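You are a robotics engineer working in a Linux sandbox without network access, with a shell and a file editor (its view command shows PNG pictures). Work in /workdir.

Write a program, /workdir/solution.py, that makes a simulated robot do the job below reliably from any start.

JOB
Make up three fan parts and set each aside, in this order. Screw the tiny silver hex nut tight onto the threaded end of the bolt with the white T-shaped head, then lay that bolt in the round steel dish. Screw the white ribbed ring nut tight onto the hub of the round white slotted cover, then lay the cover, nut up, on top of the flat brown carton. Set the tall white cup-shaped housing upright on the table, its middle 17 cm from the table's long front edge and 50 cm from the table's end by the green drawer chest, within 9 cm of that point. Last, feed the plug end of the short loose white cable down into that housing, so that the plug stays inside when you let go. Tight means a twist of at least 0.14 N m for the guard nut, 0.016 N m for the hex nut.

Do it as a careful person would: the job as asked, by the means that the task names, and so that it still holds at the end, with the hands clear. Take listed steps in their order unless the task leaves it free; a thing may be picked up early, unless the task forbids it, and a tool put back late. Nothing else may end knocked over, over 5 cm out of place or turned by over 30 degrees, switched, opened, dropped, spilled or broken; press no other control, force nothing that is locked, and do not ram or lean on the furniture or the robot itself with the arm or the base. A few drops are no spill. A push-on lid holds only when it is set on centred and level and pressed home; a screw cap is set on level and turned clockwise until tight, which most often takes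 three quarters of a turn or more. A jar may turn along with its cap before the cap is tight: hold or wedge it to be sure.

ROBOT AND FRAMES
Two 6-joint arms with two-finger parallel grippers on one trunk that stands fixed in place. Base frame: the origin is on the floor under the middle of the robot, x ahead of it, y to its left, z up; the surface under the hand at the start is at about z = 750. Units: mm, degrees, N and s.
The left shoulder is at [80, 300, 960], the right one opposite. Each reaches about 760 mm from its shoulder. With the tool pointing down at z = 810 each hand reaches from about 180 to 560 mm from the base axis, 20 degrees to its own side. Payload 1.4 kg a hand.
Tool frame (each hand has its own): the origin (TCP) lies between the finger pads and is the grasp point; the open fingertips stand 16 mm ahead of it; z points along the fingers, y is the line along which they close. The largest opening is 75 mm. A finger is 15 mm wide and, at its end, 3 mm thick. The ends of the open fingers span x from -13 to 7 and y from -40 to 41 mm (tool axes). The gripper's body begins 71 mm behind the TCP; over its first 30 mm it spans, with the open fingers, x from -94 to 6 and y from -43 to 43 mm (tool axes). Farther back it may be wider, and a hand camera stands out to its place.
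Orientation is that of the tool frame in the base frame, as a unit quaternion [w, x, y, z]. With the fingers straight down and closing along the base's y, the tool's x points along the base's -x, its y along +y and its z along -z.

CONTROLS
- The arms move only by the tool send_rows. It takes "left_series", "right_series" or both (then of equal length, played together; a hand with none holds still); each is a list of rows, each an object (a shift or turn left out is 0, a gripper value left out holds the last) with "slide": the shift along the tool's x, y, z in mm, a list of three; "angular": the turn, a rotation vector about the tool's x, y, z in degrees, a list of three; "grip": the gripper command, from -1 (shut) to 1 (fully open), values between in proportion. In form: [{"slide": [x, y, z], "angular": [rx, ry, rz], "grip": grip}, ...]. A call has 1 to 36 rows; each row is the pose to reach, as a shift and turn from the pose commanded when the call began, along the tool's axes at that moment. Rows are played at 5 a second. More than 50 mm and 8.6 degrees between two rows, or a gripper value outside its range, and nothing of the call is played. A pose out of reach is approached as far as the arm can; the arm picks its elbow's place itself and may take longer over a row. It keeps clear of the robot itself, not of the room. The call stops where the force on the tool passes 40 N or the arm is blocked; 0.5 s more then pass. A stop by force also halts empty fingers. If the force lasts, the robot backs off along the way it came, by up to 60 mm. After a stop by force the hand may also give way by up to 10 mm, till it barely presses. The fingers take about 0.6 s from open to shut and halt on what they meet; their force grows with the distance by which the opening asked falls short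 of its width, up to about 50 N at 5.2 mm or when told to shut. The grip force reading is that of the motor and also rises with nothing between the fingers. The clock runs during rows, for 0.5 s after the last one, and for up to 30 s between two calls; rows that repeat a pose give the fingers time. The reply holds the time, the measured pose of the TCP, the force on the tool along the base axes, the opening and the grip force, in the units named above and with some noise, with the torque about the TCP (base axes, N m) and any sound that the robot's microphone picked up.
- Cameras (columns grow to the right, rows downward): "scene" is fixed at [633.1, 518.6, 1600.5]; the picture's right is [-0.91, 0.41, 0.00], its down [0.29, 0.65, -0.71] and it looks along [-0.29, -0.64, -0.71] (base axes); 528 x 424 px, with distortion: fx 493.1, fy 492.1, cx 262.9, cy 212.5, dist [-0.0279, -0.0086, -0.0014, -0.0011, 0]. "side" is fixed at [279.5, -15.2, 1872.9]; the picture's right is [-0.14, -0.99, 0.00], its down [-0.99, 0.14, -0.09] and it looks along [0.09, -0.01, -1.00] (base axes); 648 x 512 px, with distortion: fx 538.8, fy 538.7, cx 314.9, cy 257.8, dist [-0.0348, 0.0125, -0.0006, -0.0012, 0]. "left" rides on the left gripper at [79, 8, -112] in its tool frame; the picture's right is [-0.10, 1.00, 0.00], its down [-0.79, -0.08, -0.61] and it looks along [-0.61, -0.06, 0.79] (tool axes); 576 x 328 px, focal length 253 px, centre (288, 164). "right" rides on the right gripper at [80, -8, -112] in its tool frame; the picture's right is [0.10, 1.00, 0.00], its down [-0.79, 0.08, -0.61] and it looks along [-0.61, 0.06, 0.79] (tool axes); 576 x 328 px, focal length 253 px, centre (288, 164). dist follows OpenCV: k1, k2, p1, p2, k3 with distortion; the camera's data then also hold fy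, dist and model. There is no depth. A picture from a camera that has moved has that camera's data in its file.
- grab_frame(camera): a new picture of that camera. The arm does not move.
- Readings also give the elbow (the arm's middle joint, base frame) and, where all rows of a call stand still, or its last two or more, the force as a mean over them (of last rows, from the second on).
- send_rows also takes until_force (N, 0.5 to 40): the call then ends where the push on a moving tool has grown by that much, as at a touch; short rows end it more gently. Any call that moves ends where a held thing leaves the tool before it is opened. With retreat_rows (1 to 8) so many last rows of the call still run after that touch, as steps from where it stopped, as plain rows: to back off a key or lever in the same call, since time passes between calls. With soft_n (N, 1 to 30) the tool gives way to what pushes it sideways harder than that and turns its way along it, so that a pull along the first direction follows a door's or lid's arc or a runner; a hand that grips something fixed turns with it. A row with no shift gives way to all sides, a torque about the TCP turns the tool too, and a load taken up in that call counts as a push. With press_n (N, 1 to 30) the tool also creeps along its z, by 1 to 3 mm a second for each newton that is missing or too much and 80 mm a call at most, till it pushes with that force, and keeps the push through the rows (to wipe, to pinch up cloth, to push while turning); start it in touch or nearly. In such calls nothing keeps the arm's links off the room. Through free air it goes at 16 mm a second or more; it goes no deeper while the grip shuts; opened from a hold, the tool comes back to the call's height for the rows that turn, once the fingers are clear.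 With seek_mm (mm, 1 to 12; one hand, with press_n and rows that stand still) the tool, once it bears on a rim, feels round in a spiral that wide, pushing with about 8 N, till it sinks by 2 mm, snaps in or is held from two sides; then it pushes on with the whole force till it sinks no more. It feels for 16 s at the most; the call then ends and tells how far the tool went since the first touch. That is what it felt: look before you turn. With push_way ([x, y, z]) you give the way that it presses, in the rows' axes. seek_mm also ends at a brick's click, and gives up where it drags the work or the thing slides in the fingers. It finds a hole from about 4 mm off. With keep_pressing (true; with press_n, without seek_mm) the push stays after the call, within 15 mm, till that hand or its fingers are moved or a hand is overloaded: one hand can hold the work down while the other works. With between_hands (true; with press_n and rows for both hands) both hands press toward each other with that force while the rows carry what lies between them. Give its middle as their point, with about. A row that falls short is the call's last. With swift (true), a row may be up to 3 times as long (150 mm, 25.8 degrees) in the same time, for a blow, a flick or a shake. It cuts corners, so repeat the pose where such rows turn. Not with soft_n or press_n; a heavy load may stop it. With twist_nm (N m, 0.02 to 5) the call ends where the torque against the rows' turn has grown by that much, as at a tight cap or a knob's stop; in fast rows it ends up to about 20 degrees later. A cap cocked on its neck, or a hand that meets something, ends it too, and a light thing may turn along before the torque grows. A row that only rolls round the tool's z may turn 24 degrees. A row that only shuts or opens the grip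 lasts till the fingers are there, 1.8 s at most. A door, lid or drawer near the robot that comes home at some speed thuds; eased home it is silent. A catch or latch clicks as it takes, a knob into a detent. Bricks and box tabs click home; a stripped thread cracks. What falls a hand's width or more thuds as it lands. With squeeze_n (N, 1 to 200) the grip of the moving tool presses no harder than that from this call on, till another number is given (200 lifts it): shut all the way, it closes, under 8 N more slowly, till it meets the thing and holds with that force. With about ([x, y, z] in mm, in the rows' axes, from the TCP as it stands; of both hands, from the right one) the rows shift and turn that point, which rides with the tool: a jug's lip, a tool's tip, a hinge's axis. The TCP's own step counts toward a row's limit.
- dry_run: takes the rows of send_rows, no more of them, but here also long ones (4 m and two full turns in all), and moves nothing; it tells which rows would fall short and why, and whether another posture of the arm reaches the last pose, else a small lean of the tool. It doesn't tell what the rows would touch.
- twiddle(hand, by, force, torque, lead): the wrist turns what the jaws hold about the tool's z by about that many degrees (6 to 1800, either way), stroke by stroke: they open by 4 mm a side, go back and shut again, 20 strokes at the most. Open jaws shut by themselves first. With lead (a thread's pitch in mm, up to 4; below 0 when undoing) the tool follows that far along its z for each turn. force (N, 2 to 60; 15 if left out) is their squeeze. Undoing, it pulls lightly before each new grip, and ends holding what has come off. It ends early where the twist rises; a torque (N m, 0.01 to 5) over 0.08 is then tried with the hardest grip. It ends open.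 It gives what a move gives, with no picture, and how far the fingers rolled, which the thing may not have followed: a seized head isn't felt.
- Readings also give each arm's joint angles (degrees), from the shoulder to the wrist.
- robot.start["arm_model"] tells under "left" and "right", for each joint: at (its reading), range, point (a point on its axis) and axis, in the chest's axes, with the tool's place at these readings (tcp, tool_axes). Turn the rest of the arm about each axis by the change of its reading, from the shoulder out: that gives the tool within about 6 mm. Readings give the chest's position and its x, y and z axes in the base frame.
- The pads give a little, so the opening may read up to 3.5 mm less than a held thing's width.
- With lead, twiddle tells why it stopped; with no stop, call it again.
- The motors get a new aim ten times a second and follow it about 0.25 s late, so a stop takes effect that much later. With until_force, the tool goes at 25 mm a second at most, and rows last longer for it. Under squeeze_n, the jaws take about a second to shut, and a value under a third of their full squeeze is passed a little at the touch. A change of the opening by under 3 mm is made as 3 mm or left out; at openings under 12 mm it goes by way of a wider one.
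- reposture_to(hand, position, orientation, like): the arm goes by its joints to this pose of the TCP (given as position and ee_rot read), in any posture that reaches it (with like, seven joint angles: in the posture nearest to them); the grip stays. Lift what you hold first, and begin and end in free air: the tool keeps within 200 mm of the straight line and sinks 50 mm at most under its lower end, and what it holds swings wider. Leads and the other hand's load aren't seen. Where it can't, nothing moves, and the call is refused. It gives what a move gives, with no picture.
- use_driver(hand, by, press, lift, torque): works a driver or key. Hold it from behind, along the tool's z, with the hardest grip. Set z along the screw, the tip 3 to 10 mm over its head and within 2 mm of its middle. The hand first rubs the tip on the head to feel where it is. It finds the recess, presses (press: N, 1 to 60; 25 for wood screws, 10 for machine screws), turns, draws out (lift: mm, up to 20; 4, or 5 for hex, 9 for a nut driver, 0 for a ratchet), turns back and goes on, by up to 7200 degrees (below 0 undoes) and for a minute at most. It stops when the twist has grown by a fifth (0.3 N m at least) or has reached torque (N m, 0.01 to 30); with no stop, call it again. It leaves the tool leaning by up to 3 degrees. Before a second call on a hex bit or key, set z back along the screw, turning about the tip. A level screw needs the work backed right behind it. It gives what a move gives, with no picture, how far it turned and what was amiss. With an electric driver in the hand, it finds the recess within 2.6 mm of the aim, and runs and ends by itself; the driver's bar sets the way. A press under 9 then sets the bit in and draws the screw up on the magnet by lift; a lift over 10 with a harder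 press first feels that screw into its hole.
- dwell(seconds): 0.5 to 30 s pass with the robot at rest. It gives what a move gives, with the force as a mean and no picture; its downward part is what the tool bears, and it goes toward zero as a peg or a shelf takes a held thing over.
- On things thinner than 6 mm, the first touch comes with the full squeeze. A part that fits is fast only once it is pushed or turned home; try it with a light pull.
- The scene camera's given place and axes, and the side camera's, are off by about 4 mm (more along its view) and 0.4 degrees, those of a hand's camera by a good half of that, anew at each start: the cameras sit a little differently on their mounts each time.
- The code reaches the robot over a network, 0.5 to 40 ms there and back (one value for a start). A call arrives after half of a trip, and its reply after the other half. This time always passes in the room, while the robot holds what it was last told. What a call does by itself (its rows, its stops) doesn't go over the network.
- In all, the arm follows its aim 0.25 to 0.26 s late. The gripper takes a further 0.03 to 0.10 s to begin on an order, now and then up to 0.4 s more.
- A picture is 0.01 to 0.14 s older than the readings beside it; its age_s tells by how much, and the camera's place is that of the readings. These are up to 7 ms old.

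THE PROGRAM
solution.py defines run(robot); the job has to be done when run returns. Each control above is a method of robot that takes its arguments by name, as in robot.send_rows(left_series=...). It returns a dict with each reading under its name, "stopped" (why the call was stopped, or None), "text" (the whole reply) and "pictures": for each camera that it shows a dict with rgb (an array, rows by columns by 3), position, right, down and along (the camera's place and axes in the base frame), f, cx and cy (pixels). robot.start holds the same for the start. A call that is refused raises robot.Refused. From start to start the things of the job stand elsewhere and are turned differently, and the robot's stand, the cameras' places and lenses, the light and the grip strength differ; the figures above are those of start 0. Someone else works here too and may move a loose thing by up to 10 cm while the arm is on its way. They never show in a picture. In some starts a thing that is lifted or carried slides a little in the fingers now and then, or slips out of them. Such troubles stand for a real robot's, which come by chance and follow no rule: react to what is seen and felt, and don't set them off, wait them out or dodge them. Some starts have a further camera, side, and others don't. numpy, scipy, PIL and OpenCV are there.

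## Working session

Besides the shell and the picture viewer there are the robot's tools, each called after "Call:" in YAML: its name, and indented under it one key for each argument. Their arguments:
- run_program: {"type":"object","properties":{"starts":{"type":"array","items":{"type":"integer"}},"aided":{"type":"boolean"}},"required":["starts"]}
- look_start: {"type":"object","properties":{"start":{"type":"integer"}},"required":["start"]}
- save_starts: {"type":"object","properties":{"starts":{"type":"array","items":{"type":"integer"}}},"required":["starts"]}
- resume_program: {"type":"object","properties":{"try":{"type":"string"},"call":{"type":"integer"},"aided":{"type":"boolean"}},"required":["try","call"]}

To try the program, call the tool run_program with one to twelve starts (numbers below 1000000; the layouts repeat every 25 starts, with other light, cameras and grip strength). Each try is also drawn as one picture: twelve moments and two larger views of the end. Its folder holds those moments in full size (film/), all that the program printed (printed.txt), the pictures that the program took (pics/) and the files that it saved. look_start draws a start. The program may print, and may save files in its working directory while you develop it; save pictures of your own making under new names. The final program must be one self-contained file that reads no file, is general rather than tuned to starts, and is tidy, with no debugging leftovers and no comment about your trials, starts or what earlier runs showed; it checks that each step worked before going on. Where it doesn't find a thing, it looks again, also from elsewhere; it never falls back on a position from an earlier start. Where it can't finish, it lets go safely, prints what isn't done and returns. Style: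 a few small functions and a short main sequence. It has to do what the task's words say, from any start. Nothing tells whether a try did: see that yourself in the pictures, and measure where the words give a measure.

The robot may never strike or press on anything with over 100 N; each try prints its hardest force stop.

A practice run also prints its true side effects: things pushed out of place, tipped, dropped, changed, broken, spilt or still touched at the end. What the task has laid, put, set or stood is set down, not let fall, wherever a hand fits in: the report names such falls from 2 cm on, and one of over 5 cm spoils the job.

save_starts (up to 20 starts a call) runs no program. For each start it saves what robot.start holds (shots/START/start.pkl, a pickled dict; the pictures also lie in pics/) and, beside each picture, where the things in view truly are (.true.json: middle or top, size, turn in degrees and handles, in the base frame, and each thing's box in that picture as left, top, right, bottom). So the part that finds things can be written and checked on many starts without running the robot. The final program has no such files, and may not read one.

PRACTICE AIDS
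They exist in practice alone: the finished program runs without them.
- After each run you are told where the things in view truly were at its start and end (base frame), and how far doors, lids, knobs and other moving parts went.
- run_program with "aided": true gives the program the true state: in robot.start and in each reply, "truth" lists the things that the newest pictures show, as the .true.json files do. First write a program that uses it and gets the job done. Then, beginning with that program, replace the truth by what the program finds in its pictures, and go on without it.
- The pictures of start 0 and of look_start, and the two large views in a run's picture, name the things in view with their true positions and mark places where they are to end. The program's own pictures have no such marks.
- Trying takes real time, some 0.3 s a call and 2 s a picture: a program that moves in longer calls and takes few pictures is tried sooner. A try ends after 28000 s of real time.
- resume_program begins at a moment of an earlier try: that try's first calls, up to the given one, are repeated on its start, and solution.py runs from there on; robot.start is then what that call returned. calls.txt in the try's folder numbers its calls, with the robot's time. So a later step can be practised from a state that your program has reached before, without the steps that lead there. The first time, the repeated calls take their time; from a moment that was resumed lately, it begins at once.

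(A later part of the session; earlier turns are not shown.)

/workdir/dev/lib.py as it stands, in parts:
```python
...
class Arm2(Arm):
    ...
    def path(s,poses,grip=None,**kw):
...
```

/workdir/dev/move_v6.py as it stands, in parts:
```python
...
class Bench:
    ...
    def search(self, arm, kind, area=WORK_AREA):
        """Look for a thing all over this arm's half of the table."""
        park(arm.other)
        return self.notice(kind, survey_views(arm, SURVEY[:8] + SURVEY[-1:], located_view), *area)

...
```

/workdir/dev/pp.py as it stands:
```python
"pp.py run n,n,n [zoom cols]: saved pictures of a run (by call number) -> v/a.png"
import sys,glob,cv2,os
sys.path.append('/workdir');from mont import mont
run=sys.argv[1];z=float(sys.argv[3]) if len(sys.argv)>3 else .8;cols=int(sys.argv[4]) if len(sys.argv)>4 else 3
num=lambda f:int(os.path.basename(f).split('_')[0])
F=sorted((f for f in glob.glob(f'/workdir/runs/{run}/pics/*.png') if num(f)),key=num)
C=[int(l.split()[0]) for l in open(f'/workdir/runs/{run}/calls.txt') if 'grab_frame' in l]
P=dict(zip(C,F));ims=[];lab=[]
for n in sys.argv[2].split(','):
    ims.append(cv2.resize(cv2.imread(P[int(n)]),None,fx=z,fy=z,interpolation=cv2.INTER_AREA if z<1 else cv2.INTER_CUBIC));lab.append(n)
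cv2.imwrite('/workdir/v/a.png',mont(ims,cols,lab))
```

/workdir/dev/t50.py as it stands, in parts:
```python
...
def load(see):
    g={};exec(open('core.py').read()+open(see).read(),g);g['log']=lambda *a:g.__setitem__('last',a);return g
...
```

Call:
run_program:
  starts: [204,229,254,208,209,210,211,212]
  aided: true

```text
start 204: the program ran to its end; ended at 1081 s after 495 calls; force stops 0; side effects: none; picture: runs/038_start204/film.png
truly, at the start (base frame, mm): wing bolt middle [310.0, 41.0, 755.0], turned 0.0 degrees; steel screw dish top [570.0, 0.0, 751.0], turned -90.0 degrees; front cover middle [351.0, -208.0, 765.0], turned 89.0 degrees; flat carton middle [350.0, 190.0, 775.0], turned 0.0 degrees; motor cowl middle [546.0, -222.0, 831.0], turned -150.0 degrees; table's front leaf top [310.0, -30.0, 750.0], turned -90.0 degrees; cable plug middle [335.0, -356.0, 753.0], turned 74.0 degrees; white cable middle [392.0, -280.0, 752.0]; insulating tape middle [490.0, 310.0, 759.0], turned -90.0 degrees; pliers middle [301.0, 362.0, 758.0], turned 0.0 degrees; paint brush middle [560.0, 405.0, 757.0], turned 7.0 degrees; hex nut middle [310.0, -70.0, 753.0], turned -90.0 degrees; guard nut middle [390.0, -50.0, 757.0], turned -90.0 degrees; fan motor middle [313.0, -573.0, 789.0], turned -90.0 degrees; swing knob middle [617.0, -489.0, 758.0], turned -113.0 degrees; fan propeller middle [714.0, 248.0, 776.0], turned -50.0 degrees
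truly, at the end (base frame, mm): wing bolt middle [564.0, 1.0, 758.0], turned 57.0 degrees; steel screw dish top [570.0, 0.0, 751.0], turned -90.0 degrees; front cover middle [301.0, 192.0, 814.0], turned 86.0 degrees; flat carton middle [350.0, 190.0, 775.0], turned 0.0 degrees; motor cowl middle [358.0, -56.0, 831.0], turned -152.0 degrees; table's front leaf top [310.0, -30.0, 750.0], turned -90.0 degrees; cable plug middle [350.0, -40.0, 774.0], turned 128.0 degrees; crank wheel middle [309.0, -532.0, 785.0], turned to 0.0 degrees (shut 0.0, open 360.0); pliers middle [301.0, 362.0, 758.0], turned 0.0 degrees; fan motor middle [313.0, -573.0, 789.0], turned -90.0 degrees; white motor lead middle [280.0, -604.0, 762.0]; yellow motor lead middle [278.0, -603.0, 758.0]; red motor lead middle [288.0, -606.0, 758.0]; guard nut middle [301.0, 187.0, 827.0], turned -176.0 degrees; blue motor lead middle [280.0, -609.0, 754.0]; motor shaft middle [350.0, -684.0, 789.0], turned to -0.1 degrees (shut 0.0, open 360.0)
truly, parts that move: crank wheel turns from 0 (shut) to 360 (open) degrees: 0 at the start, 0 to 0 on the way, 0 at the end; motor shaft turns from 0 (shut) to 360 (open) degrees: -0.1 at the start, -0.1 to -0.1 on the way, -0.1 at the end
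The job is done.

start 229: the program ran to its end; ended at 1070 s after 489 calls; force stops 0; side effects: none; picture: runs/038_start229/film.png
truly, at the start (base frame, mm): wing bolt middle [310.0, 41.0, 755.0], turned 0.0 degrees; steel screw dish top [570.0, 0.0, 751.0], turned -90.0 degrees; front cover middle [351.0, -208.0, 765.0], turned 89.0 degrees; flat carton middle [350.0, 190.0, 775.0], turned 0.0 degrees; motor cowl middle [546.0, -222.0, 831.0], turned -150.0 degrees; table's front leaf top [310.0, -30.0, 750.0], turned -90.0 degrees; cable plug middle [335.0, -356.0, 753.0], turned 74.0 degrees; white cable middle [392.0, -280.0, 752.0]; insulating tape middle [490.0, 310.0, 759.0], turned -90.0 degrees; pliers middle [301.0, 362.0, 758.0], turned 0.0 degrees; paint brush middle [560.0, 405.0, 757.0], turned 7.0 degrees; crank wheel middle [309.0, -532.0, 785.0], turned to 0.0 degrees (shut 0.0, open 360.0); hex nut middle [310.0, -70.0, 753.0], turned -90.0 degrees; guard nut middle [390.0, -50.0, 757.0], turned -90.0 degrees; fan motor middle [313.0, -573.0, 789.0], turned -90.0 degrees; swing knob middle [617.0, -489.0, 758.0], turned -113.0 degrees
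truly, at the end (base frame, mm): wing bolt middle [562.0, 1.0, 757.0], turned 57.0 degrees; steel screw dish top [570.0, 0.0, 751.0], turned -90.0 degrees; front cover middle [347.0, 190.0, 813.0], turned 13.0 degrees; flat carton middle [350.0, 190.0, 775.0], turned 0.0 degrees; motor cowl middle [362.0, -53.0, 831.0], turned -152.0 degrees; table's front leaf top [310.0, -30.0, 750.0], turned -90.0 degrees; cable plug middle [363.0, -52.0, 771.0], turned 126.0 degrees; crank wheel middle [309.0, -532.0, 785.0], turned to 0.0 degrees (shut 0.0, open 360.0); pliers middle [301.0, 362.0, 758.0], turned 0.0 degrees; fan motor middle [313.0, -573.0, 789.0], turned -90.0 degrees; white motor lead middle [280.0, -604.0, 762.0]; yellow motor lead middle [278.0, -603.0, 758.0]; red motor lead middle [288.0, -606.0, 758.0]; blue motor lead middle [280.0, -609.0, 754.0]; guard nut middle [342.0, 189.0, 826.0], turned -115.0 degrees; motor shaft middle [350.0, -684.0, 789.0], turned to -0.1 degrees (shut 0.0, open 360.0)
truly, parts that move: crank wheel turns from 0 (shut) to 360 (open) degrees: 0 at the start, 0 to 0 on the way, 0 at the end; motor shaft turns from 0 (shut) to 360 (open) degrees: -0.1 at the start, -0.1 to -0.1 on the way, -0.1 at the end
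The job is done.

start 254: the program ran to its end; ended at 1164 s after 534 calls; force stops 0; side effects: none; picture: runs/038_start254/film.png
truly, at the start (base frame, mm): wing bolt middle [310.0, 41.0, 755.0], turned 0.0 degrees; steel screw dish top [570.0, 0.0, 751.0], turned -90.0 degrees; front cover middle [351.0, -208.0, 765.0], turned 89.0 degrees; flat carton middle [350.0, 190.0, 775.0], turned 0.0 degrees; motor cowl middle [546.0, -222.0, 831.0], turned -150.0 degrees; table's front leaf top [310.0, -30.0, 750.0], turned -90.0 degrees; cable plug middle [335.0, -356.0, 753.0], turned 74.0 degrees; white cable middle [392.0, -280.0, 752.0]; insulating tape middle [490.0, 310.0, 759.0], turned -90.0 degrees; pliers middle [301.0, 362.0, 758.0], turned 0.0 degrees; paint brush middle [560.0, 405.0, 757.0], turned 7.0 degrees; crank wheel middle [309.0, -532.0, 785.0], turned to 0.0 degrees (shut 0.0, open 360.0); hex nut middle [310.0, -70.0, 753.0], turned -90.0 degrees; guard nut middle [390.0, -50.0, 757.0], turned -90.0 degrees; fan motor middle [313.0, -573.0, 789.0], turned -90.0 degrees; swing knob middle [617.0, -489.0, 758.0], turned -113.0 degrees
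truly, at the end (base frame, mm): wing bolt middle [562.0, 0.0, 758.0], turned 58.0 degrees; steel screw dish top [570.0, 0.0, 751.0], turned -90.0 degrees; front cover middle [303.0, 187.0, 813.0], turned 21.0 degrees; flat carton middle [350.0, 190.0, 775.0], turned 0.0 degrees; motor cowl middle [361.0, -58.0, 831.0], turned -129.0 degrees; table's front leaf top [310.0, -30.0, 750.0], turned -90.0 degrees; cable plug middle [387.0, -75.0, 766.0], turned 130.0 degrees; crank wheel middle [309.0, -532.0, 785.0], turned to 0.0 degrees (shut 0.0, open 360.0); pliers middle [301.0, 362.0, 758.0], turned 0.0 degrees; fan motor middle [313.0, -573.0, 789.0], turned -90.0 degrees; white motor lead middle [280.0, -604.0, 762.0]; yellow motor lead middle [278.0, -603.0, 758.0]; red motor lead middle [288.0, -606.0, 758.0]; guard nut middle [298.0, 186.0, 826.0], turned -115.0 degrees; blue motor lead middle [280.0, -609.0, 754.0]; motor shaft middle [350.0, -684.0, 789.0], turned to -0.1 degrees (shut 0.0, open 360.0)
truly, parts that move: crank wheel turns from 0 (shut) to 360 (open) degrees: 0 at the start, 0 to 0 on the way, 0 at the end; motor shaft turns from 0 (shut) to 360 (open) degrees: -0.1 at the start, -0.1 to -0.1 on the way, -0.1 at the end
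fit_ring_nut: the ring nut did not catch
The job is done.

start 208: the program ran to its end; ended at 1079 s after 480 calls; force stops 0; side effects: none; picture: runs/038_start208/film.png
truly, at the start (base frame, mm): wing bolt middle [410.0, 141.0, 755.0], turned 0.0 degrees; steel screw dish top [654.0, 30.0, 751.0], turned 180.0 degrees; front cover middle [439.0, -122.0, 765.0], turned -78.0 degrees; flat carton middle [406.0, 274.0, 775.0], turned 2.0 degrees; motor cowl middle [646.0, -122.0, 831.0], turned -150.0 degrees; table's front leaf top [410.0, 70.0, 750.0], turned -90.0 degrees; cable plug middle [301.0, -159.0, 753.0], turned -64.0 degrees; white cable middle [354.0, -242.0, 752.0]; crank wheel middle [409.0, -432.0, 785.0], turned to 0.0 degrees (shut 0.0, open 360.0); pliers middle [401.0, 462.0, 758.0], turned 0.0 degrees; fan motor middle [413.0, -473.0, 789.0], turned -90.0 degrees; white motor lead middle [380.0, -504.0, 762.0]; yellow motor lead middle [378.0, -503.0, 758.0]; red motor lead middle [388.0, -506.0, 758.0]; blue motor lead middle [380.0, -509.0, 754.0]; insulating tape middle [590.0, 410.0, 759.0], turned -90.0 degrees
truly, at the end (base frame, mm): wing bolt middle [651.0, 29.0, 758.0], turned 69.0 degrees; steel screw dish top [654.0, 30.0, 751.0], turned 180.0 degrees; front cover middle [395.0, 267.0, 813.0], turned -151.0 degrees; flat carton middle [406.0, 274.0, 775.0], turned 2.0 degrees; motor cowl middle [447.0, 41.0, 831.0], turned -132.0 degrees; table's front leaf top [410.0, 70.0, 750.0], turned -90.0 degrees; cable plug middle [452.0, 67.0, 773.0], turned 20.0 degrees; crank wheel middle [409.0, -432.0, 785.0], turned to 0.0 degrees (shut 0.0, open 360.0); white motor lead middle [380.0, -504.0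, 762.0]; yellow motor lead middle [378.0, -503.0, 758.0]; pliers middle [401.0, 462.0, 758.0], turned 0.0 degrees; guard nut middle [400.0, 269.0, 826.0], turned 162.0 degrees; blue motor lead middle [380.0, -509.0, 754.0]; fan motor middle [413.0, -473.0, 789.0], turned -90.0 degrees; motor shaft middle [450.0, -584.0, 789.0], turned to -0.1 degrees (shut 0.0, open 360.0); insulating tape middle [590.0, 410.0, 759.0], turned -90.0 degrees
truly, parts that move: crank wheel turns from 0 (shut) to 360 (open) degrees: 0 at the start, 0 to 0 on the way, 0 at the end; motor shaft turns from 0 (shut) to 360 (open) degrees: -0.1 at the start, -0.1 to -0.1 on the way, -0.1 at the end
The job is done.

start 209: the program ran to its end; ended at 1120 s after 492 calls; force stops 0; side effects: none; picture: runs/038_start209/film.png
truly, at the start (base frame, mm): wing bolt middle [360.0, 91.0, 755.0], turned 0.0 degrees; steel screw dish top [620.0, 50.0, 751.0], turned -90.0 degrees; front cover middle [410.0, -181.0, 765.0], turned -1.0 degrees; flat carton middle [400.0, 240.0, 775.0], turned 0.0 degrees; motor cowl middle [596.0, -172.0, 831.0], turned -150.0 degrees; table's front leaf top [360.0, 20.0, 750.0], turned -90.0 degrees; cable plug middle [248.0, -369.0, 753.0], turned 72.0 degrees; pliers middle [351.0, 412.0, 758.0], turned 0.0 degrees; white cable middle [268.0, -273.0, 752.0]; insulating tape middle [540.0, 360.0, 759.0], turned -90.0 degrees; crank wheel middle [359.0, -482.0, 785.0], turned to 0.0 degrees (shut 0.0, open 360.0); fan motor middle [363.0, -523.0, 789.0], turned -90.0 degrees; white motor lead middle [330.0, -554.0, 762.0]; yellow motor lead middle [328.0, -553.0, 758.0]; paint brush middle [610.0, 455.0, 757.0], turned 7.0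 degrees; guard nut middle [440.0, 0.0, 757.0], turned -90.0 degrees
truly, at the end (base frame, mm): wing bolt middle [618.0, 56.0, 758.0], turned 69.0 degrees; steel screw dish top [620.0, 50.0, 751.0], turned -90.0 degrees; front cover middle [404.0, 236.0, 813.0], turned -1.0 degrees; flat carton middle [400.0, 240.0, 775.0], turned 0.0 degrees; motor cowl middle [408.0, -13.0, 831.0], turned -151.0 degrees; table's front leaf top [360.0, 20.0, 750.0], turned -90.0 degrees; cable plug middle [410.0, -29.0, 771.0], turned -159.0 degrees; crank wheel middle [359.0, -482.0, 785.0], turned to 0.0 degrees (shut 0.0, open 360.0); pliers middle [351.0, 412.0, 758.0], turned 0.0 degrees; white motor lead middle [330.0, -554.0, 762.0]; yellow motor lead middle [328.0, -553.0, 758.0]; fan motor middle [363.0, -523.0, 789.0], turned -90.0 degrees; blue motor lead middle [330.0, -559.0, 754.0]; guard nut middle [399.0, 236.0, 826.0], turned -146.0 degrees; motor shaft middle [400.0, -634.0, 789.0], turned to -0.1 degrees (shut 0.0, open 360.0); insulating tape middle [540.0, 360.0, 759.0], turned -90.0 degrees
truly, parts that move: crank wheel turns from 0 (shut) to 360 (open) degrees: 0 at the start, 0 to 0 on the way, 0 at the end; motor shaft turns from 0 (shut) to 360 (open) degrees: -0.1 at the start, -0.1 to -0.1 on the way, -0.1 at the end
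The job is done.

start 210: the program ran to its end; ended at 1054 s after 475 calls; force stops 0; side effects: none; picture: runs/038_start210/film.png
truly, at the start (base frame, mm): wing bolt middle [360.0, 41.0, 755.0], turned 0.0 degrees; steel screw dish top [620.0, 0.0, 751.0], turned -90.0 degrees; front cover middle [313.0, -215.0, 765.0], turned -103.0 degrees; flat carton middle [400.0, 190.0, 775.0], turned 0.0 degrees; motor cowl middle [596.0, -222.0, 831.0], turned -150.0 degrees; table's front leaf top [360.0, -30.0, 750.0], turned -90.0 degrees; cable plug middle [444.0, -388.0, 753.0], turned 104.0 degrees; white cable middle [410.0, -296.0, 752.0]; pliers middle [351.0, 362.0, 758.0], turned 0.0 degrees; insulating tape middle [540.0, 310.0, 759.0], turned -90.0 degrees; crank wheel middle [359.0, -532.0, 785.0], turned to 0.0 degrees (shut 0.0, open 360.0); hex nut middle [360.0, -70.0, 753.0], turned -90.0 degrees; paint brush middle [610.0, 405.0, 757.0], turned 7.0 degrees; guard nut middle [440.0, -50.0, 757.0], turned -90.0 degrees; fan motor middle [363.0, -573.0, 789.0], turned -90.0 degrees; white motor lead middle [330.0, -604.0, 762.0]
truly, at the end (base frame, mm): wing bolt middle [613.0, 1.0, 758.0], turned 64.0 degrees; steel screw dish top [620.0, 0.0, 751.0], turned -90.0 degrees; front cover middle [384.0, 187.0, 813.0], turned 175.0 degrees; flat carton middle [400.0, 190.0, 775.0], turned 0.0 degrees; motor cowl middle [409.0, -56.0, 831.0], turned -154.0 degrees; table's front leaf top [360.0, -30.0, 750.0], turned -90.0 degrees; cable plug middle [414.0, -63.0, 771.0], turned -164.0 degrees; pliers middle [351.0, 362.0, 758.0], turned 0.0 degrees; crank wheel middle [359.0, -532.0, 785.0], turned to 0.0 degrees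 (shut 0.0, open 360.0); white motor lead middle [330.0, -604.0, 762.0]; yellow motor lead middle [328.0, -603.0, 758.0]; fan motor middle [363.0, -573.0, 789.0], turned -90.0 degrees; red motor lead middle [338.0, -606.0, 758.0]; blue motor lead middle [330.0, -609.0, 754.0]; guard nut middle [389.0, 187.0, 826.0], turned -101.0 degrees; motor shaft middle [400.0, -684.0, 789.0], turned to -0.1 degrees (shut 0.0, open 360.0)
truly, parts that move: crank wheel turns from 0 (shut) to 360 (open) degrees: 0 at the start, 0 to 0 on the way, 0 at the end; motor shaft turns from 0 (shut) to 360 (open) degrees: -0.1 at the start, -0.1 to -0.1 on the way, -0.1 at the end
The job is done.

start 211: the program ran to its end; ended at 1061 s after 468 calls; force stops 0; side effects: none; picture: runs/038_start211/film.png
truly, at the start (base frame, mm): wing bolt middle [360.0, 91.0, 755.0], turned 0.0 degrees; steel screw dish top [678.0, -16.0, 751.0], turned 4.0 degrees; front cover middle [388.0, -142.0, 765.0], turned -70.0 degrees; flat carton middle [400.0, 240.0, 775.0], turned 0.0 degrees; motor cowl middle [596.0, -172.0, 831.0], turned -150.0 degrees; table's front leaf top [360.0, 20.0, 750.0], turned -90.0 degrees; cable plug middle [430.0, -287.0, 753.0], turned 72.0 degrees; pliers middle [351.0, 412.0, 758.0], turned 0.0 degrees; white cable middle [488.0, -212.0, 752.0]; insulating tape middle [540.0, 360.0, 759.0], turned -90.0 degrees; crank wheel middle [359.0, -482.0, 785.0], turned to 0.0 degrees (shut 0.0, open 360.0); fan motor middle [363.0, -523.0, 789.0], turned -90.0 degrees; white motor lead middle [330.0, -554.0, 762.0]; yellow motor lead middle [328.0, -553.0, 758.0]; paint brush middle [610.0, 455.0, 757.0], turned 7.0 degrees; hex nut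 middle [360.0, -20.0, 753.0], turned -90.0 degrees
truly, at the end (base frame, mm): wing bolt middle [675.0, -16.0, 758.0], turned 65.0 degrees; steel screw dish top [678.0, -16.0, 751.0], turned 3.0 degrees; front cover middle [391.0, 234.0, 814.0], turned -129.0 degrees; flat carton middle [400.0, 240.0, 775.0], turned 0.0 degrees; motor cowl middle [426.0, 5.0, 831.0], turned -113.0 degrees; table's front leaf top [360.0, 20.0, 750.0], turned -90.0 degrees; cable plug middle [421.0, 20.0, 773.0], turned 137.0 degrees; crank wheel middle [359.0, -482.0, 785.0], turned to 0.0 degrees (shut 0.0, open 360.0); pliers middle [351.0, 412.0, 758.0], turned 0.0 degrees; white motor lead middle [330.0, -554.0, 762.0]; fan motor middle [363.0, -523.0, 789.0], turned -90.0 degrees; yellow motor lead middle [328.0, -553.0, 758.0]; red motor lead middle [338.0, -556.0, 758.0]; blue motor lead middle [330.0, -559.0, 754.0]; guard nut middle [394.0, 238.0, 827.0], turned -73.0 degrees; motor shaft middle [400.0, -634.0, 789.0], turned to -0.1 degrees (shut 0.0, open 360.0)
truly, parts that move: crank wheel turns from 0 (shut) to 360 (open) degrees: 0 at the start, 0 to 0 on the way, 0 at the end; motor shaft turns from 0 (shut) to 360 (open) degrees: -0.1 at the start, -0.1 to -0.1 on the way, -0.1 at the end
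The job is done.

start 212: the program ran to its end; ended at 1230 s after 553 calls; force stops 0; side effects: none; picture: runs/038_start212/film.png
truly, at the start (base frame, mm): wing bolt middle [410.0, -9.0, 755.0], turned 0.0 degrees; steel screw dish top [670.0, -50.0, 751.0], turned -90.0 degrees; front cover middle [482.0, -225.0, 765.0], turned 180.0 degrees; flat carton middle [450.0, 140.0, 775.0], turned 0.0 degrees; motor cowl middle [646.0, -272.0, 831.0], turned -150.0 degrees; table's front leaf top [410.0, -80.0, 750.0], turned -90.0 degrees; cable plug middle [385.0, -491.0, 753.0], turned 108.0 degrees; pliers middle [401.0, 312.0, 758.0], turned 0.0 degrees; white cable middle [344.0, -402.0, 752.0]; hex nut middle [410.0, -120.0, 753.0], turned -90.0 degrees; insulating tape middle [590.0, 260.0, 759.0], turned -90.0 degrees; guard nut middle [490.0, -100.0, 757.0], turned -90.0 degrees; crank wheel middle [409.0, -582.0, 785.0], turned to 0.0 degrees (shut 0.0, open 360.0); paint brush middle [660.0, 355.0, 757.0], turned 7.0 degrees; fan motor middle [413.0, -623.0, 789.0], turned -90.0 degrees; yellow motor lead middle [378.0, -653.0, 758.0]
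truly, at the end (base frame, mm): wing bolt middle [680.0, -68.0, 758.0], turned 61.0 degrees; steel screw dish top [670.0, -50.0, 751.0], turned -90.0 degrees; front cover middle [440.0, 109.0, 815.0], turned 113.0 degrees; flat carton middle [477.0, 101.0, 775.0], turned 1.0 degrees; motor cowl middle [461.0, -122.0, 831.0], turned -117.0 degrees; table's front leaf top [410.0, -80.0, 750.0], turned -90.0 degrees; cable plug middle [467.0, -139.0, 771.0], turned 167.0 degrees; pliers middle [401.0, 312.0, 758.0], turned 0.0 degrees; crank wheel middle [409.0, -582.0, 785.0], turned to 0.0 degrees (shut 0.0, open 360.0); white motor lead middle [380.0, -654.0, 762.0]; yellow motor lead middle [378.0, -653.0, 758.0]; fan motor middle [413.0, -623.0, 789.0], turned -90.0 degrees; red motor lead middle [388.0, -656.0, 758.0]; blue motor lead middle [380.0, -659.0, 754.0]; white cable middle [422.0, -124.0, 849.0]; guard nut middle [442.0, 104.0, 828.0], turned -94.0 degrees
truly, parts that move: crank wheel turns from 0 (shut) to 360 (open) degrees: 0 at the start, 0 to 0 on the way, 0 at the end; motor shaft turns from 0 (shut) to 360 (open) degrees: -0.1 at the start, -0.1 to -0.1 on the way, -0.1 at the end
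lay_cover_on_carton: stopped in row 7 (right hand): the held thing left the tool; the commanded pose is now the measured one
lay_cover_on_carton: stopped in row 5 (right hand): the held thing left the tool; the commanded pose is now the measured one
lay_cover_on_carton: stopped in row 8 (right hand): the held thing left the tool; the commanded pose is now the measured one
The job is done.
```

```bash
cd /workdir/runs; for s in 204 229 254; do echo == $s; grep -E "ring nut|\] cover|above|\] on |\] turned \[.*\] \[|lifted|likeness|TROUBLE|tight route" 038_start$s/out.txt | awk -F'[][ ]' '$2>260' | head -24 | cut -c1-230; done
```

```text
== 204
[293 676s] cover [ 346.89 -212.13  762.  ] 0 0.86
[295 680s] ring nut [382.7  -51.28 763.5 ] -4.5 0.8
[301 694s] holding ring nut 45.4
[303 696s] ring nut's hole [384.61 -49.31 763.5 ] 0 0.83
[305 700s] cover [ 349.43 -217.59  762.  ] 0 0.76
[306 704s] above [ 0.31  0.69 -7.07] [-1.  -0.4  0.3] 0.03 ([350.0, -215.0, 795.0], -42.0, 4) ([351.0, -208.0, 765.0], 89.0, 0)
[307 708s] on [-3.39  0.46  0.94] [-1.9 -0.3  5.8] 0.01 ([354.0, -215.0, 788.0], -44.0, 1) ([351.0, -208.0, 765.0], 89.0, 0)
[309 714s] turned [-2.89  2.91  5.85] [ 3.4 -0.2  9.5] 0.08 ([353.0, -211.0, 784.0], 136.0, 0) ([354.0, -206.0, 765.0], 88.0, 0)
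[312 718s] lifted [  3.01   3.54 -16.24] [ 1.3  0.6 -3.2] 0.04 ([348.0, -213.0, 805.0], 135.0, 1) ([348.0, -208.0, 787.0], 88.0, 1)
[313 718s] likeness 2727 0.9743919030268611
[318 729s] cover [ 348.21 -207.46  762.  ] 0 0.65
[333 754s] cover [ 348.36 -206.81  762.  ] 0 0.68
[348 780s] cover [ 348.21 -204.29  762.  ] 0 0.7
[364 807s] cover [ 349.2 -202.6  762. ] 0 0.71
[389 846s] cover [ 352.91 -204.09  762.  ] 0 0.77
[405 880s] cover [295.44 183.1  812.  ] 0 0.82
== 229
[287 665s] cover [ 345.28 -212.32  762.  ] 0 0.86
[289 669s] ring nut [382.5  -51.19 763.5 ] 0.0 0.81
[294 680s] holding ring nut 45.3
[296 682s] ring nut's hole [384.07 -50.08 763.5 ] 0 0.84
[298 686s] cover [ 348.22 -216.84  762.  ] 0 0.77
[302 700s] above [ 1.13  0.62 -7.32] [ 0.3 -0.2 -0.5] 0.04 ([348.0, -215.0, 795.0], -39.0, 1) ([351.0, -208.0, 765.0], 89.0, 0)
[303 704s] on [-1.45  0.97  3.46] [-1.2 -0.4  1.8] 0.03 ([350.0, -214.0, 784.0], -38.0, 0) ([350.0, -209.0, 765.0], 89.0, 0)
[305 710s] turned [-2.38  1.64  5.71] [ 3.4 -0.5  8.1] 0.02 ([350.0, -214.0, 783.0], 142.0, 0) ([350.0, -209.0, 765.0], 88.0, 0)
[308 714s] lifted [  4.37   1.93 -16.  ] [ 1.  -0.8 -3.1] 0.0 ([344.0, -216.0, 804.0], 141.0, 1) ([344.0, -211.0, 786.0], 87.0, 1)
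[309 714s] likeness 2748 0.9764001206926002
[314 724s] cover [ 344.72 -209.35  762.  ] 0 0.64
[329 750s] cover [ 343.06 -205.91  762.  ] 0 0.68
[344 775s] cover [ 341.52 -202.74  762.  ] 0 0.71
[359 801s] cover [ 341.19 -198.84  762.  ] 0 0.72
[383 837s] cover [ 337.08 -196.12  762.  ] 0 0.76
[398 866s] cover [333.5  177.72 812.  ] 0 0.8
== 254
[293 673s] cover [ 345.4  -213.38  762.  ] 0 0.86
[295 677s] ring nut [382.9  -52.21 763.5 ] -1.5 0.81
[300 688s] holding ring nut 45.2
[302 690s] ring nut's hole [384.33 -50.76 763.5 ] 0 0.83
[304 693s] cover [ 347.92 -217.69  762.  ] 0 0.78
[308 708s] above [ 1.71 -0.19 -6.24] [-0.8 -0.3  0. ] 0.05 ([348.0, -213.0, 794.0], -49.0, 2) ([351.0, -208.0, 765.0], 89.0, 0)
[309 711s] on [-3.52  0.06 -0.5 ] [ 0.3 -0.4  6. ] 0.02 ([353.0, -211.0, 788.0], -49.0, 3) ([351.0, -208.0, 765.0], 89.0, 0)
[311 718s] turned [-6.93 10.68  0.97] [ 0.6  0.5 11.6] 0.08 ([353.0, -205.0, 788.0], 132.0, 1) ([351.0, -208.0, 765.0], 89.0, 0)
[314 721s] lifted [  2.85   3.25 -16.04] [ 0.7  0.6 -2.3] -0.04 ([346.0, -216.0, 804.0], 131.0, 4) ([350.0, -209.0, 765.0], 89.0, 0)
[315 721s] likeness 2491 -0.11551851245619077
[316 723s] TROUBLE fit_ring_nut Trouble('the ring nut did not catch') 
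[323 738s] set down ring nut [-2.76 -2.44 -2.17 -0.35  0.5   0.08] [-0.8  0.   4.6]
[331 756s] cover [ 344.71 -214.45  762.  ] 0 0.86
[333 760s] ring nut [388.7  -49.58 763.5 ] 23.0 0.8
[338 771s] holding ring nut 43.8
[340 773s] ring nut's hole [391.67 -48.69 763.5 ] 0 0.84
[342 777s] cover [ 347.5  -219.33  762.  ] 0 0.77
[346 791s] above [ 1.72  0.6  -5.97] [-1.5 -0.6  0.2] -0.01 ([347.0, -216.0, 791.0], -47.0, 1) ([350.0, -209.0, 765.0], 89.0, 0)
[347 795s] on [-2.56  0.03  0.66] [1.  1.2 4.7] -0.02 ([352.0, -215.0, 784.0], -47.0, 0) ([352.0, -210.0, 765.0], 88.0, 0)
[349 801s] turned [-2.09 -0.44  3.11] [ 2.  -1.4 11.3] 0.06 ([351.0, -216.0, 783.0], 134.0, 0) ([351.0, -211.0, 765.0], 86.0, 0)
[352 805s] lifted [  4.32   0.06 -14.55] [-0.1 -0.5 -3. ] 0.05 ([345.0, -217.0, 800.0], 133.0, 1) ([345.0, -212.0, 782.0], 86.0, 1)
[353 805s] likeness 2734 0.9863961038042717
[358 816s] cover [ 343.6  -212.14  762.  ] 0 0.66
[373 841s] cover [ 343.76 -211.05  762.  ] 0 0.7
```

```bash
cd /workdir/dev; python3 pp.py 037_start204 400,402,410,424,426,436 0.9 3 && python3 - <<'EOF'
import glob,os,json,numpy as np
run='037_start204'
num=lambda f:int(os.path.basename(f).split('_')[0])
F=sorted((f for f in glob.glob(f'/workdir/runs/{run}/pics/*.json') if num(f)),key=num)
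C=[int(l.split()[0]) for l in open(f'/workdir/runs/{run}/calls.txt') if 'grab_frame' in l]
P=dict(zip(C,F))
for n in (366,400,402,410,424,426,436):
    d=json.load(open(P[n]));print(n,d['position'],d['along'])
EOF
```

```text
366 [290.0, -259.7, 1047.8] [0.4448, 0.1537, -0.8824]
400 [348.8, -261.5, 1108.3] [0.8215, 0.1891, -0.5379]
402 [289.5, -258.4, 1047.5] [0.4417, 0.1538, -0.8838]
410 [319.1, -274.0, 972.1] [0.5101, 0.3414, -0.7894]
424 [271.9, -254.1, 1045.4] [0.4239, 0.1661, -0.8904]
426 [348.0, -114.6, 950.1] [0.419, 0.4418, -0.7932]
436 [363.6, -308.4, 964.4] [-0.1158, 0.5912, -0.7982]
```

View /workdir/v/a.png

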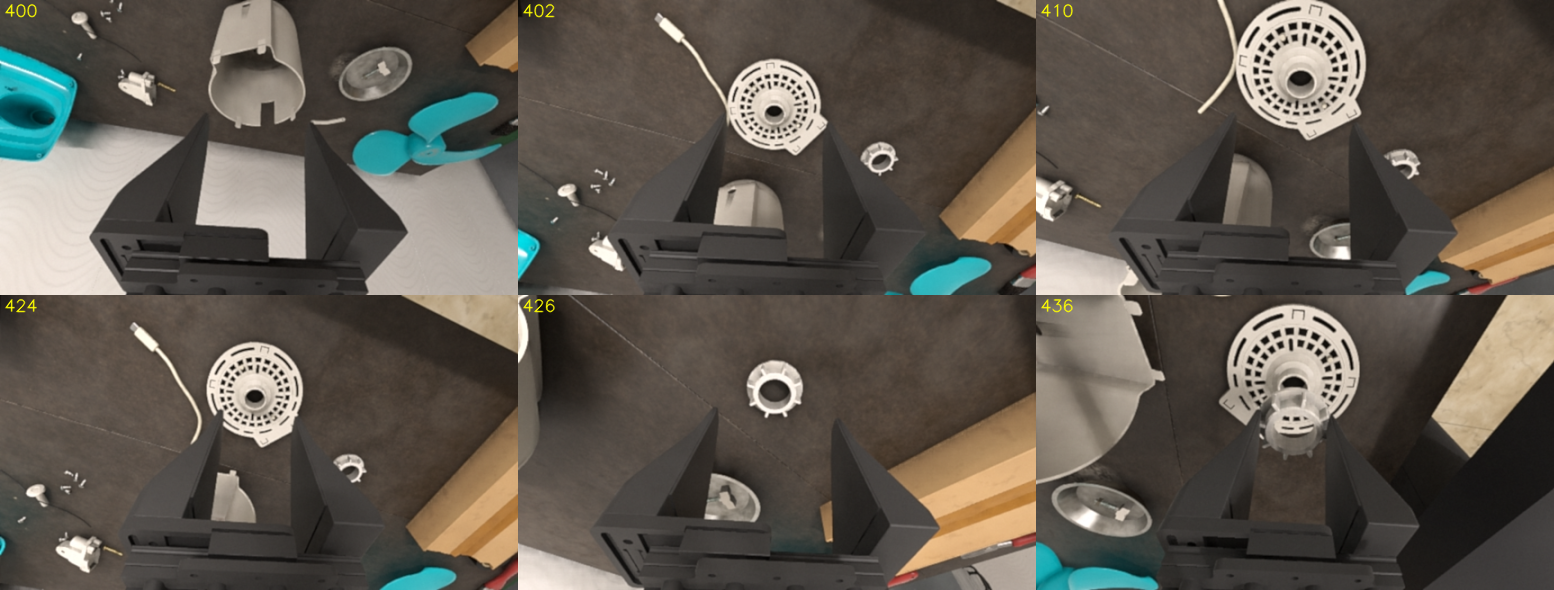

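```bash
cd /workdir; grep -E "\] housing" runs/038_start204/out.txt | cut -c1-120; cat > solution.py <<'EOF'
def run(robot):
    s = robot.start
    print(s["time"], s["right_position"], s["right_ee_rot"], s["right_ft_force"], s["right_grip_width"], s["right_elbow"], s["text"][-200:] if "sound" in s["text"] else "")
    for cam in ("scene", "side", "left"):
        try:
            r = robot.grab_frame(camera=cam)
            print([(t["name"], t.get("centre"), t.get("tilt")) for t in r.get("truth", []) if t["name"] in ("motor cowl", "front cover")])
        except robot.Refused:
            pass
EOF
```

```text
[74 138s] housing [ 543.32 -216.54  898.  ] 204.5 0.7
[291 672s] housing [ 543.26 -216.72  898.  ] 47.0 0.63
[407 885s] housing [ 543.94 -216.03  898.  ] 203.0 0.65
[409 889s] housing [ 543.18 -216.49  898.  ] 217.0 0.58
[425 922s] housing [356.88 -52.49 898.  ] 201.5 0.62
[428 925s] housing [356.72 -52.25 898.  ] 201.5 0.6
[469 1012s] housing [356.71 -51.24 898.  ] 213.0 0.42
[476 1031s] housing [357.52 -51.99 898.  ] 197.0 0.5
```

Call:
resume_program:
  try: "037_start204"
  call: 415
  aided: true

```text
start 204: the program ran to its end; ended at 925 s after 3 calls; force stops 0; side effects: motor cowl tipped; front cover is still touched; picture: runs/039_start204/film.png
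truly, at the start (base frame, mm): wing bolt middle [310.0, 41.0, 755.0], turned 0.0 degrees; steel screw dish top [570.0, 0.0, 751.0], turned -90.0 degrees; front cover middle [351.0, -208.0, 765.0], turned 89.0 degrees; flat carton middle [350.0, 190.0, 775.0], turned 0.0 degrees; motor cowl middle [546.0, -222.0, 831.0], turned -150.0 degrees; table's front leaf top [310.0, -30.0, 750.0], turned -90.0 degrees; cable plug middle [335.0, -356.0, 753.0], turned 74.0 degrees; white cable middle [392.0, -280.0, 752.0]; insulating tape middle [490.0, 310.0, 759.0], turned -90.0 degrees; pliers middle [301.0, 362.0, 758.0], turned 0.0 degrees; paint brush middle [560.0, 405.0, 757.0], turned 7.0 degrees; hex nut middle [310.0, -70.0, 753.0], turned -90.0 degrees; guard nut middle [390.0, -50.0, 757.0], turned -90.0 degrees; fan motor middle [313.0, -573.0, 789.0], turned -90.0 degrees; swing knob middle [617.0, -489.0, 758.0], turned -113.0 degrees; fan propeller middle [714.0, 248.0, 776.0], turned -50.0 degrees
truly, at the end (base frame, mm): wing bolt middle [567.0, 1.0, 758.0], turned 59.0 degrees; steel screw dish top [570.0, 0.0, 751.0], turned -90.0 degrees; front cover middle [384.0, -225.0, 765.0], turned 67.0 degrees; flat carton middle [350.0, 190.0, 775.0], turned 0.0 degrees; motor cowl middle [550.0, -231.0, 816.0], turned -163.0 degrees; table's front leaf top [310.0, -30.0, 750.0], turned -90.0 degrees; white cable middle [401.0, -305.0, 752.0]; guard nut middle [409.0, -54.0, 757.0], turned -109.0 degrees; pliers middle [301.0, 362.0, 758.0], turned 0.0 degrees; steel screw dish middle [570.0, 0.0, 760.0], turned -90.0 degrees; hex nut middle [581.0, -7.0, 758.0], turned 48.0 degrees; crank wheel middle [309.0, -532.0, 785.0], turned to 0.0 degrees (shut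 0.0, open 360.0); swing knob middle [617.0, -489.0, 758.0], turned -113.0 degrees; insulating tape middle [490.0, 310.0, 759.0], turned -90.0 degrees; fan motor middle [313.0, -573.0, 789.0], turned -90.0 degrees; long screw middle [721.0, -376.0, 753.0], turned 165.0 degrees
truly, parts that move: crank wheel turns from 0 (shut) to 360 (open) degrees: 0 at the start, 0 to 0 on the way, 0 at the end
924.5 [379.9, -230.1, 788.4] [-0.003, -0.259, 0.966, -0.006] [-1.9, -0.6, 0.7] 25.2 [222.9, -257.1, 1177.9] 
[('front cover', [384.0, -225.0, 765.0], 0), ('motor cowl', [550.0, -231.0, 816.0], 73)]
[('front cover', [384.0, -225.0, 765.0], 0), ('motor cowl', [550.0, -231.0, 816.0], 73)]
[('front cover', [384.0, -225.0, 765.0], 0), ('motor cowl', [550.0, -231.0, 816.0], 73)]
```

```bash
cd /workdir/dev
cat > t55.py <<'EOF'
import glob,re,numpy as np
np.set_printoptions(precision=1,suppress=True,linewidth=170)
def T(l): return [(np.array(eval(a)),float(b)) for a,b in re.findall(r'\((\[[^]]*\]), (-?[\d.]+), \d+\)',l)]
def rot(v,a): c,s=np.cos(np.radians(a)),np.sin(np.radians(a));return np.array([c*v[0]+s*v[1],-s*v[0]+c*v[1]])
R=[]
for f in sorted(glob.glob('/workdir/runs/03[0-8]_*/out.txt')):
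    L=open(f).read().splitlines()
    for i,l in enumerate(L):
        if re.search(r'\] above ',l):
            try:
                st={k:next(x for x in L[i:i+6] if f'] {k} ' in x) for k in('above','on','turned','lifted')}
            except StopIteration: continue
            (n0,_),(c0,y0)=T(st['above']);hub=c0[:2]-5*np.array([np.cos(np.radians(y0)),np.sin(np.radians(y0))])
            out=np.degrees(np.arctan2(hub[1]+300,hub[0]-60))
            n1=T(st['on'])[0][0];n2=T(st['turned'])[0][0];ok=T(st['lifted'])[1][0][2]>775
            believed=np.array(re.search(r'above \[([^]]*)\]',st['above']).group(1).split(),float)
            e=rot(n0[:2]-hub,out);aim=e+[believed[0],-believed[1]]*np.array([1,1])
            R.append(np.r_[e,rot(n1[:2]-hub,out),n1[2],n2[2],ok,rot(n0[:2]-hub,y0),believed[:2]])
            if not ok or n1[2]>786: print(f[14:27],R[-1])
R=np.array(R);print(len(R),'mean',R.mean(0),'\nstd',R.std(0),'caught',R[:,6].sum(),'in at once',(R[:,4]<787).sum())
EOF
python3 t55.py
```

```text
030_start103/ [  0.9   0.3   4.3   1.5 788.  784.    1.    0.6  -0.7   0.4  -0.1]
030_start106/ [ -1.1  -1.5   2.9  -0.8 788.  784.    1.   -0.8  -1.7   0.5  -0.2]
030_start107/ [ -1.    1.6   2.1   1.8 788.  784.    1.   -0.1  -1.9   0.6   0.5]
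030_start118/ [  3.    4.3   6.5   5.1 788.  783.    1.   -5.2   0.6  -0.5   0.1]
030_start119/ [ -1.1   0.5   2.5   1.  788.  788.    0.    0.    1.2   0.1   0.7]
030_start119/ [ -1.1   2.7   3.4   2.8 788.  784.    1.    2.1   2.1   0.1   0.8]
030_start136/ [ -0.6   8.4   3.    8.9 788.  783.    1.   -8.3  -1.5   0.5   0.2]
030_start142/ [ -1.8   2.6   1.8   2.4 788.  783.    1.    3.   -1.    1.   -0.2]
031_start127/ [ -2.    1.8   2.5   2.  788.  783.    1.    1.9  -1.9  -0.7   0.7]
031_start129/ [ -3.7  -2.   -1.4  -1.7 788.  783.    1.   -3.1   2.9   0.1   0.9]
031_start130/ [  1.4   0.9   2.3   0.5 788.  784.    1.   -1.7   0.2  -2.6   0.7]
031_start134/ [ -2.6  -1.3   1.9  -0.7 788.  788.    0.   -2.   -2.1  -0.1   0.3]
031_start134/ [ -2.2  -0.4   0.9  -0.4 788.  784.    1.   -2.   -1.1  -1.3  -0.3]
031_start135/ [ -2.9   1.2   0.3   1.1 788.  783.    1.    0.6  -3.1  -0.4   0.7]
031_start146/ [ -3.5   2.1   0.6   1.7 788.  784.    1.    4.   -1.    0.3   0.2]
032_start126/ [ -3.8  -2.4  -1.   -1.7 788.  783.    1.    2.    4.   -0.1  -0.3]
032_start131/ [ -0.9   1.5   1.1   1.3 788.  783.    1.   -1.2   1.3  -0.6  -0.1]
032_start133/ [ -6.2   0.9  -3.1   0.5 788.  783.    1.    0.6  -6.2   0.3   0.2]
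032_start148/ [ -5.1   1.9   0.    1.6 788.  783.    1.    4.4  -3.1   0.9   0.8]
034_start153/ [ -7.1   1.4  -2.1   1.3 787.  783.    1.   -1.2   7.1   0.7  -0.1]
034_start155/ [ -5.   -1.7  -1.4  -1.2 788.  784.    1.    4.7  -2.2   1.7  -0.8]
034_start156/ [ -2.    0.5   1.    0.3 788.  783.    1.   -2.1   0.1  -0.    0.5]
034_start157/ [ -6.1  -2.3  -1.9  -2.3 787.  783.    1.    6.3  -1.5   2.1  -0.3]
034_start164/ [ -4.7   0.3   0.9   1.3 788.  783.    1.   -3.8  -2.8   2.6   0.7]
035_start152/ [ -2.8   0.    1.7   0.2 788.  784.    1.    2.8  -0.1  -0.    0.1]
035_start158/ [ -4.9   1.4  -0.8   0.5 787.  783.    1.   -0.2  -5.    0.5   0.4]
035_start160/ [ -2.    0.8   1.2   0.8 788.  783.    1.    0.4  -2.1   0.2  -0.2]
035_start161/ [ -2.8   1.7  -0.6   1.7 788.  783.    1.   -1.4  -3.   -0.6  -0.3]
035_start165/ [ -3.3   0.6   1.1   1.5 788.  784.    1.   -1.6  -3.    0.4   0.5]
036_start166/ [ -5.    2.1  -0.6   1.8 787.  783.    1.   -3.4   4.3   2.7  -1.2]
036_start167/ [ -0.8   0.6   2.6   1.8 788.  783.    1.    1.    0.    0.4   1. ]
036_start168/ [ -4.7   0.8  -1.6   0.6 787.  783.    1.    1.6  -4.5   0.2  -0.3]
036_start170/ [ -5.2   1.6  -2.1   1.1 788.  783.    1.   -1.7   5.2   3.5   1. ]
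036_start177/ [ -6.8   0.7  -0.5   0.1 788.  783.    1.    6.8  -0.8   2.2   0.8]
036_start184/ [ -4.8  -1.6  -1.6  -1.6 788.  784.    1.   -3.9  -3.2  -0.1   0.2]
038_start204/ [ -1.4  -1.7   2.4  -2.8 788.  784.    1.   -2.    0.9   0.3   0.7]
038_start209/ [ -3.8  -1.9  -0.7  -2.  788.  784.    1.   -2.9  -3.1   0.7   0.2]
038_start210/ [ -3.2   0.2   1.2   0.8 788.  783.    1.    1.6  -2.8   2.   -0.8]
038_start211/ [ -1.9   1.3   1.7   1.7 788.  783.    1.   -1.1  -2.    0.1  -0.1]
038_start212/ [ -2.9   0.9   0.1   0.3 787.  783.    1.    3.   -0.1  -0.4   0.4]
038_start254/ [ -2.8   0.8   2.6   1.3 788.  788.    0.   -0.1   2.9   1.7  -0.2]
52 mean [ -3.1   0.5   0.2   0.5 787.1 783.5   0.9  -0.2  -0.6   0.6   0.2] 
std [2.  1.8 2.3 1.9 1.5 1.2 0.2 3.1 2.8 1.1 0.6] caught 49.0 in at once 11
```

```bash
cd /workdir/dev; cat fake.py | head -70; grep -l "fake" t*.py; ls ../shots | head -50 | tr '\n' ' '
```

```text
"run solution against a kinematic dummy after replaying a recorded survey (planning check only)"
from off import *
def world(parts,run):
    g=load(parts);g['tr']=lambda n:None
    start,calls=pickle.load(open(f'/workdir/runs/{run}/rec.pkl','rb'))
    r=types.SimpleNamespace(start=start);b=g['Bench'](r);return g,b
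t17.py
0 1 10 11 12 13 14 15 16 17 18 19 2 20 21 22 23 24 25 26 27 28 29 3 30 31 32 33 34 35 36 37 38 39 4 5 6 7 8 9 
```

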